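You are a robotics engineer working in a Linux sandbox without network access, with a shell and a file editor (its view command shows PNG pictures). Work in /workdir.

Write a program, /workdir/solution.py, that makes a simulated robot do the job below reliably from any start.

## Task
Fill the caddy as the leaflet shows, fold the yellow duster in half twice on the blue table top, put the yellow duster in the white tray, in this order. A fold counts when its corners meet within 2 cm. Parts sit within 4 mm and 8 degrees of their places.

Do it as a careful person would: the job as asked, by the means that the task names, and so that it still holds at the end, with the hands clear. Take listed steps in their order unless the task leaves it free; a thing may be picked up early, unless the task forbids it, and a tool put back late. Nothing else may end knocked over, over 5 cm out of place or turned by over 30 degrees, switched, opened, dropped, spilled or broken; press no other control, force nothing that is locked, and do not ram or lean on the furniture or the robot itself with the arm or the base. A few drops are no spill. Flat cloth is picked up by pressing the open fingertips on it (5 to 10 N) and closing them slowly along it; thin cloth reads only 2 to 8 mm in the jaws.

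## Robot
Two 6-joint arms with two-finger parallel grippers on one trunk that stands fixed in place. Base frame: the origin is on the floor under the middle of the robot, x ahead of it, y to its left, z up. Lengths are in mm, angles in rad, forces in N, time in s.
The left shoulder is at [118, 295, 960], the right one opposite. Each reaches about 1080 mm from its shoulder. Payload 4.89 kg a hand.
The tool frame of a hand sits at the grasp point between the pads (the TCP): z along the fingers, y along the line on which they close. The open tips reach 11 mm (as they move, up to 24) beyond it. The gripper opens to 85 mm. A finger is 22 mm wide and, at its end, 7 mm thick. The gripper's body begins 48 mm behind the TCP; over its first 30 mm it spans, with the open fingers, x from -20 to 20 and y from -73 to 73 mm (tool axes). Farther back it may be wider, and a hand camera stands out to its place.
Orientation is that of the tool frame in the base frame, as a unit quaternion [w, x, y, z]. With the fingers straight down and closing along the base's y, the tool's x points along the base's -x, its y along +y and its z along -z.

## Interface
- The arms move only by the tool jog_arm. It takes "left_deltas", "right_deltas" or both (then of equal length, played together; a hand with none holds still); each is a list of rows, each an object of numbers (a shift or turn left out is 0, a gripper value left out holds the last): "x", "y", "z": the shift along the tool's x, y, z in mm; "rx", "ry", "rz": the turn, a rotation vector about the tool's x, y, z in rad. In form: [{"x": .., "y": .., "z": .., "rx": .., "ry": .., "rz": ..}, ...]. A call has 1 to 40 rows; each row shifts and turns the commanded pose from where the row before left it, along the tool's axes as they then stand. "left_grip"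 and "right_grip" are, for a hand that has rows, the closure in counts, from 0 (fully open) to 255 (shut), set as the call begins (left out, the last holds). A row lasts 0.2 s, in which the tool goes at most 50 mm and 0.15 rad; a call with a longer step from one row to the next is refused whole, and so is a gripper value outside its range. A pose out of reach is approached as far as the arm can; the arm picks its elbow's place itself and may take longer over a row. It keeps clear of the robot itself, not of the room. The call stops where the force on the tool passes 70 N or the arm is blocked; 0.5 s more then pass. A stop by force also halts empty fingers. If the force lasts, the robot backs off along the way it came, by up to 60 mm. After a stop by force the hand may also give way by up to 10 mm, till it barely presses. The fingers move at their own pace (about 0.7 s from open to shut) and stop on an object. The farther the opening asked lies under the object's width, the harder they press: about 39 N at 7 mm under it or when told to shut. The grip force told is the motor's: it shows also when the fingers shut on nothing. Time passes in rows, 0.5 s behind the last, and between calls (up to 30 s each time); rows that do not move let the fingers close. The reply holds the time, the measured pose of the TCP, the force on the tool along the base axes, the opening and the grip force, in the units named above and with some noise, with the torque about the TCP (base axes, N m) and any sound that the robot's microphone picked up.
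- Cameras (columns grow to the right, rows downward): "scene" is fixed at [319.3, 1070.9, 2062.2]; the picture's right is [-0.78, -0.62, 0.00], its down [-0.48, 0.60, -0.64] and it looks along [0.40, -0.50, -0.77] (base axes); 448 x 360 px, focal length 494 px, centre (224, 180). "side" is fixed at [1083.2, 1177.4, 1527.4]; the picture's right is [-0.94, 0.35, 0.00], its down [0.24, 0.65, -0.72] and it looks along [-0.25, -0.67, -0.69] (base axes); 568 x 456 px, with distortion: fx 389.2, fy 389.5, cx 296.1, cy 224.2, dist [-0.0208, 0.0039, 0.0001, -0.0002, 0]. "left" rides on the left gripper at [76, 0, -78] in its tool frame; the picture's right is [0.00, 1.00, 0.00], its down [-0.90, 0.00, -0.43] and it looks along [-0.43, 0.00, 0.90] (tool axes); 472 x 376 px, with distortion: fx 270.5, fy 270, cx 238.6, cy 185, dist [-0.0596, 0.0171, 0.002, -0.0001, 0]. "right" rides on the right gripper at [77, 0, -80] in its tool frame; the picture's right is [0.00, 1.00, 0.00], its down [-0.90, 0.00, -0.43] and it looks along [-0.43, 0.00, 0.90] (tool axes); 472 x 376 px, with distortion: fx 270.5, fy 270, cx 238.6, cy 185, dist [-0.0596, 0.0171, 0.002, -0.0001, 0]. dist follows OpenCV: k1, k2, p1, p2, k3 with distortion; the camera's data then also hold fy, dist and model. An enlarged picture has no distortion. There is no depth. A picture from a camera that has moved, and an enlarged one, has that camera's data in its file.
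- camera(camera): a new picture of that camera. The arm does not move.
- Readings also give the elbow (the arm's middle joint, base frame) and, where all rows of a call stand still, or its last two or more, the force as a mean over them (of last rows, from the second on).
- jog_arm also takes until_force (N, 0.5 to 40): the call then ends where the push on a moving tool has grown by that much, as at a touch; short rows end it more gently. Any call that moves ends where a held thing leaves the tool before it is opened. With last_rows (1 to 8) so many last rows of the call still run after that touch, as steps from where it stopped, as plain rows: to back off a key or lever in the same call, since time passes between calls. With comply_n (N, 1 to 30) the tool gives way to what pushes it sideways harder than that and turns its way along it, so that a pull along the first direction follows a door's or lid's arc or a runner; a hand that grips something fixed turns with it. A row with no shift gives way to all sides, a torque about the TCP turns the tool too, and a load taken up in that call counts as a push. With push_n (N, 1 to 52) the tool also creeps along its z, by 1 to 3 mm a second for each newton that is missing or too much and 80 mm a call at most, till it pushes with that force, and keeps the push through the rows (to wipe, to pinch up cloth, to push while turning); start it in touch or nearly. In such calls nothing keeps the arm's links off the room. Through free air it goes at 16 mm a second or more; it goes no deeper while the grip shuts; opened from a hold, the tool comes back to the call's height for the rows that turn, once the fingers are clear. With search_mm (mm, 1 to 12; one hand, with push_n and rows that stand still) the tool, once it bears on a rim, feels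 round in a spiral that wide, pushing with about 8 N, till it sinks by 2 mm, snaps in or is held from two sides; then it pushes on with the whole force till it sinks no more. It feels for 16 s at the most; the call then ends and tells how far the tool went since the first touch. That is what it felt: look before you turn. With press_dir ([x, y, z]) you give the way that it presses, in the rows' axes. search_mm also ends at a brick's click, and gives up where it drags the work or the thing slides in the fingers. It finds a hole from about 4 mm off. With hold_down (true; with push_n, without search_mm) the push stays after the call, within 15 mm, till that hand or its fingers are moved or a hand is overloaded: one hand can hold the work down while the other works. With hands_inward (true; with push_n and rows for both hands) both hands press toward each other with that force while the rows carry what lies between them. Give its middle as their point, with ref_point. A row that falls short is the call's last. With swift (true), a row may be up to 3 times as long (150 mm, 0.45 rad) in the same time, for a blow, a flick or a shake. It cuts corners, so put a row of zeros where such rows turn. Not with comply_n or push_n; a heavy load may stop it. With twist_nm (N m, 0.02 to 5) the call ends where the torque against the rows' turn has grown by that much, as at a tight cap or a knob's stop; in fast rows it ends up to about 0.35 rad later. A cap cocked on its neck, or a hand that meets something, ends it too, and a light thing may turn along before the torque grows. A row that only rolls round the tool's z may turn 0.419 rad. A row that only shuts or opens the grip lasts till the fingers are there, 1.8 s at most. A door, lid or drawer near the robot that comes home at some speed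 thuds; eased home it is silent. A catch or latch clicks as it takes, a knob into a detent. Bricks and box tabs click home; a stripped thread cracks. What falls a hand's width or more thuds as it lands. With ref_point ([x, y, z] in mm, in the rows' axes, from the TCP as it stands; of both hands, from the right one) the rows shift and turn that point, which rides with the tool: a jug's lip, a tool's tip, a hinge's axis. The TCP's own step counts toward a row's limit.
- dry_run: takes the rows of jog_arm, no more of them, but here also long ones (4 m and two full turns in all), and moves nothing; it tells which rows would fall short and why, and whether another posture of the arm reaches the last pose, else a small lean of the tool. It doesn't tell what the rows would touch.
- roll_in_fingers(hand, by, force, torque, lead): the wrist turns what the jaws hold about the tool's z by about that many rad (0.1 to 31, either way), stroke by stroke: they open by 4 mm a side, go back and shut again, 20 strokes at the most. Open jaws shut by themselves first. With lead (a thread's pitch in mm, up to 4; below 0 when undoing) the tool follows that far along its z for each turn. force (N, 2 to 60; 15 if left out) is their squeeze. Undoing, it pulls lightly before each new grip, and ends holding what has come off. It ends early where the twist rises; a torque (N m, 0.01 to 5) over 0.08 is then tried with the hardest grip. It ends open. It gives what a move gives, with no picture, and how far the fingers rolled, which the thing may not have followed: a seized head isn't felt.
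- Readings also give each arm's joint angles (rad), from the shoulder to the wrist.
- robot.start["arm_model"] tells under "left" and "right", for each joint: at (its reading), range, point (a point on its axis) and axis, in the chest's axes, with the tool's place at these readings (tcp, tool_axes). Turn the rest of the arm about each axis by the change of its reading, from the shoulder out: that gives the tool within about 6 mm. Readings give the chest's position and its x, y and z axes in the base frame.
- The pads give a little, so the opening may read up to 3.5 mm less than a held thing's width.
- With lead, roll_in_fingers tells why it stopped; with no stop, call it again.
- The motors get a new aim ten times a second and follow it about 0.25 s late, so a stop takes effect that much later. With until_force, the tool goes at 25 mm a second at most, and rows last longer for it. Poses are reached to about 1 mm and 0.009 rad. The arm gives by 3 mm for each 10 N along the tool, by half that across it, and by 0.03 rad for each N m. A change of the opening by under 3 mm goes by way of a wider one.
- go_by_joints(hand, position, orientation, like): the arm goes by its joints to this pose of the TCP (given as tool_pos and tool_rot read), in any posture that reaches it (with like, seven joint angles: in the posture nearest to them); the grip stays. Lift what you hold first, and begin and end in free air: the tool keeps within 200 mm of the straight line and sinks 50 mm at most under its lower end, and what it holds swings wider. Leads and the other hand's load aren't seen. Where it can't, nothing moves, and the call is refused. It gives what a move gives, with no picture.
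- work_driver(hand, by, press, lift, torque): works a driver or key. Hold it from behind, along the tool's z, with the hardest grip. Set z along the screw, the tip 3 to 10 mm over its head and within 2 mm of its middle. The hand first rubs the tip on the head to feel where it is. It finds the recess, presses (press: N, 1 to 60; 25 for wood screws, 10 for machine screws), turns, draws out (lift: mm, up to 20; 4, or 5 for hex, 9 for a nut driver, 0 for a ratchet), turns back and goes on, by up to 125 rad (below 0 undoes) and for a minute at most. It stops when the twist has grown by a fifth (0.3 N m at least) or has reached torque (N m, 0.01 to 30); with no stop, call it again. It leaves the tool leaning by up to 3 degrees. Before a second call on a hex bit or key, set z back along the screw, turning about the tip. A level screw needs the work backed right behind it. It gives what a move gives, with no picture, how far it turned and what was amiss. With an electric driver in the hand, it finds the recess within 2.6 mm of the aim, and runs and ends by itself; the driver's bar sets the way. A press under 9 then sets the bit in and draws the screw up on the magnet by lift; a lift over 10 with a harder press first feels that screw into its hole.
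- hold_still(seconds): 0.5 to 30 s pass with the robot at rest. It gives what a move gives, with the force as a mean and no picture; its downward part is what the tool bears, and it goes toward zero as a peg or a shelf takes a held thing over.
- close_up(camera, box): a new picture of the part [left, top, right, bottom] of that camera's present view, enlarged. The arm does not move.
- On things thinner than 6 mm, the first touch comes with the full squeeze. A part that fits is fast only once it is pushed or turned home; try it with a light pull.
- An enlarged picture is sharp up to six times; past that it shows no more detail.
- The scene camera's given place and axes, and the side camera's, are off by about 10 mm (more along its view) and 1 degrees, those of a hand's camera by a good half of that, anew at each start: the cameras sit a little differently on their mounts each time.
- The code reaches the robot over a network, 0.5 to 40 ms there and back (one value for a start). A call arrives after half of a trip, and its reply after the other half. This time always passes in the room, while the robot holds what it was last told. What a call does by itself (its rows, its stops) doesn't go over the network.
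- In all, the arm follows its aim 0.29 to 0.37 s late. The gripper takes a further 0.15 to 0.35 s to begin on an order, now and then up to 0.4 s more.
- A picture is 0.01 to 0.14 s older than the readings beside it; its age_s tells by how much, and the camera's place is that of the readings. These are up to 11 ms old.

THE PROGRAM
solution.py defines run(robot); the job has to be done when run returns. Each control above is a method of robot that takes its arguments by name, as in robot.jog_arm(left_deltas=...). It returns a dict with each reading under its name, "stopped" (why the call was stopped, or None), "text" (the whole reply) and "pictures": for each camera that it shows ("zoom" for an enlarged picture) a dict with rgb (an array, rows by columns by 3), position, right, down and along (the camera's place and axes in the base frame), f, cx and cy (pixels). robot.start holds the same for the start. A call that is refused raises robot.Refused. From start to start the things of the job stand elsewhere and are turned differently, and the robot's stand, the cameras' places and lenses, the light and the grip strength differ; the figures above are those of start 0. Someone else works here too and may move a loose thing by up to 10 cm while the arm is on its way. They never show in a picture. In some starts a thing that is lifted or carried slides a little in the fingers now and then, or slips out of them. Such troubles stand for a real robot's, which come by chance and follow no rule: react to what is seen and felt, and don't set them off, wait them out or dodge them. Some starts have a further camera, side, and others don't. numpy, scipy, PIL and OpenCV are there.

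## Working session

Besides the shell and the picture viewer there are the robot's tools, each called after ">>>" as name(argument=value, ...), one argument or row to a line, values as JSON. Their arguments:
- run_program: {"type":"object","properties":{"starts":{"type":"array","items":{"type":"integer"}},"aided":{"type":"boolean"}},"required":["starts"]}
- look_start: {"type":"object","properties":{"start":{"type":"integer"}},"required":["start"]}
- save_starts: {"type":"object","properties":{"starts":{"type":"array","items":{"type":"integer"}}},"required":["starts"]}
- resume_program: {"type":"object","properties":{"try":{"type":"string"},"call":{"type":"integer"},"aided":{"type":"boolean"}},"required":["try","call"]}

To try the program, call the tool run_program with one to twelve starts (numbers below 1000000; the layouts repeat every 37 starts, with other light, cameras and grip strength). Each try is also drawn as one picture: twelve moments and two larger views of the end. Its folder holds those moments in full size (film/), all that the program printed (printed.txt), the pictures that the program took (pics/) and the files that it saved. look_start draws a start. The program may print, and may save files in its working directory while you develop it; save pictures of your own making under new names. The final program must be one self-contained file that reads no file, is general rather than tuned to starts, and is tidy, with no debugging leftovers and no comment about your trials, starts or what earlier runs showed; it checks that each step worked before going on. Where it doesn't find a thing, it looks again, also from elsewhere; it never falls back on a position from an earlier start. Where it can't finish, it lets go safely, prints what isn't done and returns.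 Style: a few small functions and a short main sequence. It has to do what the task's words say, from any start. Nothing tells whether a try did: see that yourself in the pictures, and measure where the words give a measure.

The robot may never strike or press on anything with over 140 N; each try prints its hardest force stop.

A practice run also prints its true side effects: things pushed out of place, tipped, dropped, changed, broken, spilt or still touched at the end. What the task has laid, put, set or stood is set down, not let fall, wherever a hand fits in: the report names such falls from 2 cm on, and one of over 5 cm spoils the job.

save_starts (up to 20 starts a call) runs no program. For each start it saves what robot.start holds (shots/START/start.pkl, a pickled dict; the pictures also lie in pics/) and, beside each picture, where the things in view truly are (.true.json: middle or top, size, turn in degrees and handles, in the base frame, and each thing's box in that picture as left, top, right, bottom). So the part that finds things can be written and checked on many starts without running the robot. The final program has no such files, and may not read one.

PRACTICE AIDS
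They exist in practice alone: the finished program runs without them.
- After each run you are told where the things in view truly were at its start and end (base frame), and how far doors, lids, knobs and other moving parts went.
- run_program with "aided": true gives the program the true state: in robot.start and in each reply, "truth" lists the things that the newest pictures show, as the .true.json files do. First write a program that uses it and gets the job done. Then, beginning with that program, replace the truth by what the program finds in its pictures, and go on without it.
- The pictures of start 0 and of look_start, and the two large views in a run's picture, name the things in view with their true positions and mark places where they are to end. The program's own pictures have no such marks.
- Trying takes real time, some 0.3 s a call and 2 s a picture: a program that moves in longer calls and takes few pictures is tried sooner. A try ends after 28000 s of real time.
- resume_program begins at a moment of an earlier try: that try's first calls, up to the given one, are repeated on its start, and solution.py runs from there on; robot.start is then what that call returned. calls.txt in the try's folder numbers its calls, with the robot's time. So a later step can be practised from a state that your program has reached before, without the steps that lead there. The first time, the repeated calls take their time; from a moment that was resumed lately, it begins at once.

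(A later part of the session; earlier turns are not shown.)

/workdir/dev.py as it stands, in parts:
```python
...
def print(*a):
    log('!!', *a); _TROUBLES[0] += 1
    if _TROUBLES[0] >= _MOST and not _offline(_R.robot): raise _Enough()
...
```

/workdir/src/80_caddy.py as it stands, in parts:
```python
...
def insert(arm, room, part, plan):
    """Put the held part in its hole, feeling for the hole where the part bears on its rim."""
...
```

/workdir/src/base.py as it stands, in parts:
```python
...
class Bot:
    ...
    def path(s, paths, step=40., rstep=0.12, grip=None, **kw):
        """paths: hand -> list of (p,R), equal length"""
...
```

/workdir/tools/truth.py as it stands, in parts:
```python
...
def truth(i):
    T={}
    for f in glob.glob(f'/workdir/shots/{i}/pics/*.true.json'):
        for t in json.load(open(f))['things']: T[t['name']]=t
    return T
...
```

View /workdir/view/a.png

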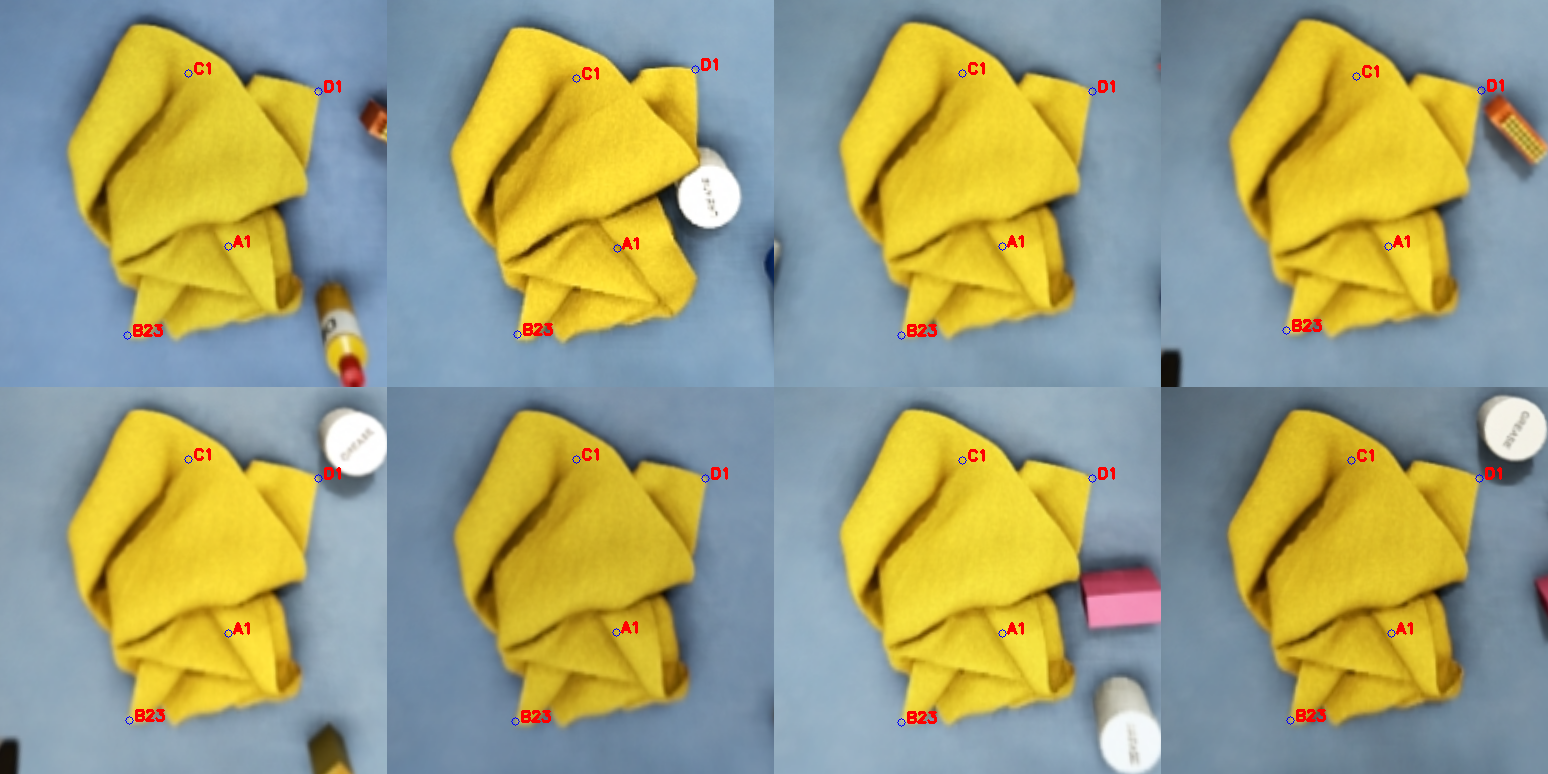

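```bash
cd /workdir && cat tools/truth.py; python3 - <<'E'
import sys; sys.path.insert(0,'tools')
from truth import *
import numpy as np
for i in range(37):
    T=truth(i); t=T['blue table top']; a=np.radians(t['yaw']+90); R=np.array([[np.cos(a),-np.sin(a)],[np.sin(a),np.cos(a)]]); L=lambda p:(np.array(p[:2])-t['top'][:2])@R
    ys=[L(T[n]['centre'])[1] for n in T if any(w in n for w in('bottle','tube','gauge','pot','block','brush'))]
    tr=T.get('white tray inside'); c=L(tr['top']); b=np.radians(tr['yaw']+90)-a
    print(i,t['top'][:2],int(t['yaw']+90),'miny',int(min(ys)),len(ys),'tray',c.round(),int(np.degrees(b)%90),'edge y',int(c[1]+110*(abs(np.cos(b))+abs(np.sin(b)))))
E
```

```text
import json,glob,numpy as np
def truth(i):
    T={}
    for f in glob.glob(f'/workdir/shots/{i}/pics/*.true.json'):
        for t in json.load(open(f))['things']: T[t['name']]=t
    return T
def tframe(T):
    t=T['blue table top']; a=np.radians(t['yaw']+90)
    R=np.array([[np.cos(a),-np.sin(a),0],[np.sin(a),np.cos(a),0],[0,0,1]]); o=np.array(t['top'])
    return R,o,t['yaw']+90
0 [930.0, 200.0] 0 miny 19 7 tray [-103. -383.] 60 edge y -232
1 [729.0, -516.0] -45 miny 28 7 tray [-148. -404.] 5 edge y -284
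2 [693.0, -551.0] -45 miny 26 7 tray [-127. -414.] 6 edge y -291
3 [880.0, 150.0] 0 miny 99 7 tray [ -65. -334.] 64 edge y -186
4 [693.0, -551.0] -45 miny 54 7 tray [-114. -432.] 72 edge y -293
5 [764.0, -481.0] -45 miny 38 7 tray [-143. -412.] 25 edge y -265
6 [764.0, -551.0] -45 miny 94 7 tray [-108. -384.] 57 edge y -231
7 [880.0, 150.0] 0 miny 50 7 tray [-110. -401.] 86 edge y -283
8 [764.0, -481.0] -45 miny 26 7 tray [ -60. -411.] 66 edge y -265
9 [693.0, -551.0] -45 miny 50 7 tray [ -78. -387.] 82 edge y -263
10 [880.0, 250.0] 0 miny 61 7 tray [ -51. -406.] 7 edge y -283
11 [729.0, -516.0] -45 miny 11 7 tray [-103. -365.] 65 edge y -218
12 [693.0, -551.0] -45 miny 48 7 tray [ -57. -330.] 7 edge y -205
13 [880.0, 150.0] 0 miny 13 7 tray [ -64. -385.] 25 edge y -238
14 [880.0, 150.0] 0 miny 59 7 tray [-141. -404.] 87 edge y -288
15 [880.0, 250.0] 0 miny 131 7 tray [ -65. -348.] 10 edge y -220
16 [729.0, -516.0] -45 miny 12 7 tray [-133. -429.] 11 edge y -298
17 [729.0, -516.0] -45 miny 92 7 tray [-146. -374.] 6 edge y -253
18 [693.0, -551.0] -45 miny 65 7 tray [ -51. -417.] 27 edge y -268
19 [880.0, 150.0] 0 miny 16 7 tray [-111. -419.] 87 edge y -303
20 [930.0, 250.0] 0 miny 100 7 tray [ -76. -331.] 61 edge y -181
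21 [930.0, 250.0] 0 miny 54 7 tray [ -58. -415.] 54 edge y -261
22 [980.0, 200.0] 0 miny 97 7 tray [ -74. -372.] 3 edge y -256
23 [930.0, 200.0] 0 miny 5 7 tray [-109. -351.] 68 edge y -207
24 [930.0, 200.0] 0 miny 45 7 tray [-129. -367.] 65 edge y -220
25 [880.0, 150.0] 0 miny 65 7 tray [ -58. -376.] 83 edge y -253
26 [930.0, 200.0] 0 miny 76 7 tray [-131. -346.] 29 edge y -196
27 [693.0, -551.0] -45 miny 21 7 tray [ -52. -375.] 76 edge y -242
28 [764.0, -481.0] -45 miny 128 7 tray [-104. -361.] 77 edge y -229
29 [880.0, 150.0] 0 miny 23 7 tray [-122. -418.] 36 edge y -264
30 [729.0, -516.0] -45 miny 10 7 tray [-133. -414.] 1 edge y -302
31 [880.0, 150.0] 0 miny 2 7 tray [-131. -331.] 75 edge y -196
32 [880.0, 150.0] 0 miny 4 7 tray [-128. -348.] 55 edge y -194
33 [880.0, 150.0] 0 miny 7 7 tray [ -75. -416.] 64 edge y -268
34 [880.0, 150.0] 0 miny 43 7 tray [ -77. -437.] 8 edge y -312
35 [930.0, 200.0] 0 miny 26 7 tray [ -76. -390.] 34 edge y -237
36 [880.0, 150.0] 0 miny 29 7 tray [ -96. -400.] 83 edge y -277
```

```bash
cd /workdir; ls; wc -l src/*.py dev.py
```

```text
__pycache__
dev.py
exp.py
mk.sh
pics
runs
shots
solution.py
src
start0
tools
view
   97 src/10_geom.py
  154 src/20_arm.py
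  113 src/30_view.py
  158 src/40_shapes.py
  156 src/50_room.py
  100 src/60_parts.py
  140 src/70_plan.py
  138 src/75_look.py
  158 src/80_caddy.py
   10 src/99_main.py
   84 src/base.py
   99 src/kin0.py
   72 dev.py
 1479 total
```

```bash
cd /workdir; cat src/10_geom.py src/20_arm.py src/30_view.py
```

```text
"""Fill the track care caddy, fold the yellow duster twice and lay it in the white tray.

Lengths are in mm. A pose is a 4 x 4 matrix; most helpers also take stacks of poses.
"""
import copy
from types import SimpleNamespace

import cv2
import numpy as np
from scipy import linalg, ndimage
from scipy.spatial import cKDTree
from scipy.spatial.transform import Rotation

X, Y, Z = np.eye(3)


class Trouble(Exception):
    """A step did not work out."""


# ---------------------------------------------------------------- geometry

def norm(v):
    return np.linalg.norm(v, axis=-1)


def unit(v):
    return np.asarray(v, float) / np.maximum(norm(v), 1e-9)[..., None]


def dot(a, b):
    return np.sum(a * b, axis=-1)


def pose(shift=(0, 0, 0), turn=(0, 0, 0)):
    """The pose with this position and this rotation vector."""
    shift, turn = np.broadcast_arrays(np.asarray(shift, float), np.asarray(turn, float))
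    T = np.zeros(shift.shape[:-1] + (4, 4))
    T[..., :3, :3] = Rotation.from_rotvec(turn.reshape(-1, 3).copy()).as_matrix().reshape(shift.shape + (3,))
    T[..., :3, 3], T[..., 3, 3] = shift, 1
    return T


def frame(origin, x, z):
    """The pose at origin with this z axis, and its x axis as near to x as can be."""
    origin, x, z = np.broadcast_arrays(origin, x, unit(z))
    y = unit(np.cross(z, x))
    T = pose(origin)
    T[..., :3, :3] = np.stack([np.cross(y, z), y, z], axis=-1)
    return T


def at(T):
    return T[..., :3, 3]


def axis(T, k):
    return T[..., :3, k]


def carry(T, points):
    """Points (n x 3) given in T, expressed in T's parent frame."""
    return np.asarray(points, float) @ np.swapaxes(T[..., :3, :3], -1, -2) + at(T)[..., None, :]


def local(T, points):
    """Points given in T's parent frame, expressed in T."""
    return (points - at(T)) @ T[:3, :3]


def shifted(T, by):
    return pose(by) @ T


def step_between(A, B):
    """Shift and rotation vector that take pose A to pose B, in A's axes."""
    D = np.linalg.inv(A) @ B
    return np.r_[at(D), Rotation.from_matrix(D[:3, :3]).as_rotvec()]


def heading(angle):
    return np.stack([np.cos(angle), np.sin(angle), 0 * angle], axis=-1)


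def bearing(v):
    return np.arctan2(v[..., 1], v[..., 0])


def level(v):
    return unit(v * [1, 1, 0])


def grid(*ranges):
    """All combinations of the ranges' values, one per row."""
    return np.stack(np.meshgrid(*ranges, indexing="ij"), axis=-1).reshape(-1, len(ranges)).astype(float)


# ---------------------------------------------------------------- arms

UPPER_ARM, FOREARM, WRIST_OFFSET, WRIST_LINK, TOOL_LENGTH = 425, 392, 134, 100, 242
REACH = 803
MOST_ROLL = 2.95
FULLY_OPEN = 85


def finger_tip(opening):
    """How far the fingers reach beyond the TCP."""
    return 24 - 13 * (opening / FULLY_OPEN) ** 2.7


def finger_points(opening):
    """Points on the skin of the two fingers and their links (2 x n x 3), in the tool frame."""
    tip, pad = finger_tip(opening), opening / 2
    cuts = np.array([(tip, pad, pad + 7, 11), (tip - 7, pad, pad + 13, 11), (tip - 37, pad, pad + 17, 11),
                     (tip - 47, 0.8 * pad + 2, pad + 31, 19), (-48, 0, 52 + 0.5 * pad, 20), (-90, 0, 63 + 0.2 * pad, 20)])
    cuts = np.concatenate([np.linspace(a, b, n) for a, b, n in zip(cuts, cuts[1:], (2, 5, 3, 4, 4))])
    across, along = np.array([(a, b) for a, b in grid([-1, -0.5, 0, 0.5, 1], [0, 0.33, 0.67, 1]) if abs(a) == 1 or b % 1 == 0]).T
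    z, inner, outer, half = cuts.T[..., None]
    finger = np.stack(np.broadcast_arrays(half * across, inner + along * (outer - inner), z), axis=-1).reshape(-1, 3)
    return np.array([finger, finger * [1, -1, 1]])


HAND_BODY = np.concatenate([
    grid(np.linspace(66, 98, 3), [-14, 0, 14], [-118, -100, -80]),
    grid([-54, -36, 40], [-17, 0, 17], [-124, -103, -82]),
    [np.r_[40 * heading(a)[:2], z] for a, z in grid(np.arange(12) * np.pi / 6, np.arange(-230, -90, 19))]])


class Arm:
    """One arm: its latest readings, its kinematics and its hand camera."""

    def __init__(self, robot, name, readings):
        self.robot, self.name, self.readings = robot, name, readings
        self.side = 1 if name == "left" else -1
        self.shoulder = np.array(robot.start["arm_model"][name]["point"][0]) + robot.start["chest position"]
        self.lens = lens = robot.start["pictures"][name]
        self.camera_in_tool = np.linalg.inv(self.pose) @ frame(lens["position"], lens["right"], lens["along"])
        self.mount_error, self.balance = np.eye(4), None

    @property
    def pose(self):
        return pose(self.readings[self.name + "_tool_pos"],
                    Rotation.from_quat(np.roll(self.readings[self.name + "_tool_rot"], -1)).as_rotvec())

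    @property
    def opening(self):
        return self.readings[self.name + "_grip_width"]

    @property
    def holds(self):
        return self.readings[self.name + "_gripper_force"] > 10 and self.opening > 0.3

    @property
    def force(self):
        return np.array(self.readings[self.name + "_ft_force"])

    def wrist(self, tcp, z):
        """Normal of the arm's plane, direction of the last wrist link, and that link's inner end."""
        centre = tcp - TOOL_LENGTH * z - self.shoulder
        swing = bearing(centre) + self.side * np.arcsin(np.minimum(1, WRIST_OFFSET / norm(centre[..., :2])))
        normal = heading(swing + np.pi / 2)
        link = unit(np.cross(z, normal))
        return normal, link, centre - WRIST_LINK * link + self.side * WRIST_OFFSET * normal

    def roll(self, T):
        _, link, _ = self.wrist(at(T), axis(T, 2))
        return np.arctan2(dot(axis(T, 2), np.cross(link, axis(T, 0))), -dot(link, axis(T, 0)))

    def rolled(self, tcp, z, roll):
        """The tool pose with this position, finger direction and angle of the last joint."""
        _, link, _ = self.wrist(tcp, z)
        return frame(tcp, np.sin(roll)[..., None] * np.cross(z, link) - np.cos(roll)[..., None] * link, z)

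    def reaches(self, T):
        normal, _, inner = self.wrist(at(T), axis(T, 2))
        outward = dot(inner, np.cross(normal, Z))
        return (norm(inner) < REACH) & (outward > 120) & (np.abs(self.roll(T)) < MOST_ROLL)

    def links(self, T):
        """Centres of balls of about 50 mm radius that fill the wrist and the forearm."""
        normal, link, inner = self.wrist(at(T), axis(T, 2))
        span = np.minimum(norm(inner), UPPER_ARM + FOREARM - 1)[..., None]
        ahead = (UPPER_ARM ** 2 - FOREARM ** 2 + span ** 2) / (2 * span)
        elbow = ahead * unit(inner) + np.sqrt(UPPER_ARM ** 2 - ahead ** 2) * np.cross(unit(inner), normal)
        joint = inner - self.side * WRIST_OFFSET * normal
        balls = [joint + s * link for s in (0, 50, 100)] + [inner + self.side * s * normal for s in (-80, -35, 15)]
        balls += [inner + t * (elbow - inner) for t in np.linspace(0.12, 1, 8)]
        return np.stack(balls, axis=-2) + self.shoulder

    def between(self, A, B, count):
        """Poses from A to B on a straight line, with the last joint turning evenly within its range."""
        t = np.arange(1, count + 1) / count
        blend = lambda a, b: a + np.multiply.outer(t, b - a)
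        return self.rolled(blend(at(A), at(B)), unit(blend(axis(A, 2), axis(B, 2))), blend(self.roll(A), self.roll(B)))

    def rows_needed(self, A, B, speed):
        turn = abs(self.roll(B) - self.roll(A)) + norm(axis(B, 2) - axis(A, 2))
        return int(max(norm(at(B) - at(A)) / (0.2 * speed), turn / 0.11)) + 1

    def go(self, *path, **options):
        return move({self: path}, **options)

    def settle_at(self, T, **options):
        """Go to T and trim away what is left of the error."""
        for _ in range(3):
            self.go(T, **options)
            error = step_between(self.pose, T)
            if norm(error[:3]) < 0.6 and norm(error[3:]) < 0.007:
                break

    def grip(self, opening, **options):
        jog({self: [np.zeros(6)] * options.pop("rows", 1)}, opening=opening, **options)


def jog(rows, opening=None, **options):
    """Play rows of steps on one or both arms. True if the call ended at a touch that was asked for."""
    first = next(iter(rows))
    for start in range(0, len(rows[first]), 40):
        call = dict(options)
        for arm, steps in rows.items():
            call[arm.name + "_deltas"] = [dict(zip(("x", "y", "z", "rx", "ry", "rz"), map(float, step)))
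                                          for step in steps[start:start + 40]]
            if opening is not None and start == 0:
                call[arm.name + "_grip"] = int(np.clip(255 - 3 * opening, 0, 255))
        try:
            first.readings.update(first.robot.jog_arm(**call))
        except first.robot.Refused as refusal:
            raise Trouble(f"a move was refused: {refusal}")
        stop = first.readings["stopped"]
        if stop and "as much as was asked" not in stop and ("search_mm" not in options or "left the tool" in stop):
            raise Trouble(f"a move {stop}")
        if stop:
            return True
    return False


def move(paths, speed=200, **options):
    """Take one or both arms through equally many poses, in step with each other."""
    trail = {arm: [arm.pose] for arm in paths}
    for goals in zip(*paths.values()):
        count = max(arm.rows_needed(trail[arm][-1], goal, speed) for arm, goal in zip(paths, goals))
        for arm, goal in zip(paths, goals):
            trail[arm] += list(arm.between(trail[arm][-1], goal, count))
    steps = {arm: np.array([step_between(A, B) for A, B in zip(poses, poses[1:])]) for arm, poses in trail.items()}
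    splits = np.max([norm(s[:, 3:]) // 0.145 for s in steps.values()], axis=0).astype(int) + 1
    rows = {arm: list(np.repeat(s / splits[:, None], splits, axis=0)) for arm, s in steps.items()}
    if "until_force" not in options:
        rows = {arm: r + [np.zeros(6)] for arm, r in rows.items()}
    return jog(rows, **options)


# ---------------------------------------------------------------- pictures

CAMERA_AT = np.array([76.5, 0, -79])
CLEAR_SIGHT = unit([-0.23, 0, 1])


TABLE_TINT = np.array([0.81, 1, 1.21])

# Ranges of hue in degrees, of saturation and of brightness
COLOURS = {
    "table": (195, 228, 0.17, 0.5, 35, 999), "wood": (27, 52, 0.25, 0.7, 70, 999), "yellow": (33, 64, 0.66, 1, 45, 999),
    "blue": (208, 245, 0.5, 1, 25, 999), "red": (-12, 12, 0.55, 1, 45, 999), "black": (-60, 300, 0, 1, 0, 52),
    "white": (-60, 300, 0, 0.2, 85, 999), "pink": (-55, -4, 0.28, 1, 40, 999), "orange": (6, 27, 0.5, 1, 40, 999),
    "brass": (26, 110, 0.12, 1, 15, 999), "bristle": (8, 65, 0.45, 1, 15, 999), "brown": (0, 34, 0.2, 1, 0, 999),
}


class View:
    """A picture without distortion, with the pose of its camera."""

    def __init__(self, picture, arm=None, in_the_way=()):
        rgb, self.f, self.centre = picture["rgb"], picture["f"], np.array([picture["cx"], picture["cy"]])
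        if "dist" in picture:
            lens = lambda fy: np.array([[self.f, 0, self.centre[0]], [0, fy, self.centre[1]], [0, 0, 1]])
            rgb = cv2.undistort(rgb, lens(picture["fy"]), np.array(picture["dist"], float), None, lens(self.f))
        self.rgb, self.size, self.arm = rgb.astype(np.float32), np.array(rgb.shape[1::-1]), arm
        self.told = frame(np.array(picture["position"]), np.array(picture["right"]), np.array(picture["along"]))
        self.clear, self.balance = np.ones(rgb.shape[:2], np.float32), None
        for ball in in_the_way:
            if local(self.camera, ball)[2] > 0:
                self.clear[self.outline(ball[None], 100 / self.pixel_size(ball))] = 0
        if arm:
            for finger in finger_points(arm.opening):
                for piece in (finger[:, 2] > -28, (finger[:, 2] < -20) & (finger[:, 2] > -45)):
                    self.clear[self.outline(carry(arm.pose, finger[piece]), self.f / 40)] = 0
        self.sort_colours()

    def sort_colours(self):
        """Take out the colour cast, as the blue table shows it, and mark the pixels of each colour."""
        rgb = cv2.GaussianBlur(self.rgb, (0, 0), 0.7)
        owner = self.arm or self
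        if owner.balance is None:
            tints = rgb[(rgb[..., 1] > 60) & (self.clear > 0)]
            tints = tints[np.argsort(tints[:, 2] / (tints[:, 0] + 1))][int(0.92 * len(tints)):]
            owner.balance = TABLE_TINT / np.median(tints / tints[:, 1:2], axis=0)
        hsv = cv2.cvtColor(rgb * owner.balance.astype(np.float32), cv2.COLOR_RGB2HSV)
        hsv[..., 0] = (hsv[..., 0] + 60) % 360 - 60
        self.shows = {name: cv2.inRange(hsv, np.float32(r[::2]), np.float32(r[1::2])) > 0 for name, r in COLOURS.items()}

    @property
    def camera(self):
        return self.told @ self.arm.mount_error if self.arm else self.told

    def project(self, points):
        lens = np.array([[self.f, 0, self.centre[0], 0], [0, self.f, self.centre[1], 0], [0, 0, 1, 0]])
        matrix = np.float32(lens @ np.linalg.inv(self.camera))
        p = matrix[:, :3] @ np.float32(points).reshape(-1, 3).T + matrix[:, 3:]
        return (p[:2] / np.maximum(p[2], 1e-3)).T.reshape(np.shape(points)[:-1] + (2,))

    def on_plane(self, pixels, height):
        """Where the pixels' rays meet the level plane at this height."""
        rays = np.insert((pixels - self.centre) / self.f, 2, 1, axis=-1) @ self.camera[:3, :3].T
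        return at(self.camera) + rays * (height - at(self.camera)[2]) / rays[..., 2:]

    def pixel_size(self, point):
        return norm(point - at(self.camera)) / self.f

    def outline(self, points, margin=0):
        """The pixels within the points' convex outline, grown by a margin in pixels."""
        mask = np.zeros(self.rgb.shape[:2], np.uint8)
        hull = cv2.convexHull(np.clip(self.project(points), -9999, 9999).round().astype(np.int32))
        cv2.fillConvexPoly(mask, hull, 1)
        return cv2.distanceTransform(1 - mask, cv2.DIST_L2, 3) <= margin

    def without(self, solids):
        """The same picture, with the outlines of these solids left out."""
        view = copy.copy(self)
        for corners in solids:
            view.clear = view.clear * ~self.outline(corners, 1)
        return view


def sample(image, pixels):
    """The image's values at fractional pixels; zero outside of it."""
    flat = np.clip(pixels, -9, 9999).reshape(-1, 2).astype(np.float32)
    padded = np.resize(flat, (len(flat) // 1024 + 1, 1024, 2))
    values = cv2.remap(np.asarray(image, np.float32), padded, None, cv2.INTER_LINEAR)
    return values.reshape((-1,) + image.shape[2:])[:len(flat)].reshape(pixels.shape[:-1] + image.shape[2:])


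def snap(arm, target=None, width=None):
    """A picture from the hand camera; with a target, enlarged to about this width round it."""
    arm.readings.update(arm.robot.hold_still(seconds=0.5))
    if target is None:
        return View(arm.robot.camera(camera=arm.name)["pictures"][arm.name], arm)
    lens = arm.lens
    camera = arm.pose @ arm.camera_in_tool @ arm.mount_error
    p, size = local(camera, target), np.array(lens["rgb"].shape[1::-1])
    middle = np.array([lens["cx"], lens["cy"]]) + lens["f"] * p[:2] / p[2]
    half = size * np.clip(lens["f"] * width / p[2] / size[1], 1 / 6, 1) / 2
    middle = np.clip(middle, half, size - half)
    box = np.clip(np.r_[middle - half, middle + half], 0, np.r_[size, size])
    return View(arm.robot.close_up(camera=arm.name, box=box.tolist())["pictures"]["zoom"], arm)


def sight_pose(eye, target, yaw):
    """The tool pose that has the camera at eye and the target clear of the fingers in its picture."""
    upright = frame(np.zeros(3), -heading(np.float64(yaw)), -Z)
    now, wanted = upright[:3, :3] @ CLEAR_SIGHT, unit(target - eye)
    swing = unit(np.cross(now, wanted)) * np.arccos(np.clip(now @ wanted, -1, 1))
    return pose(eye, swing) @ upright @ pose(-CAMERA_AT)
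```

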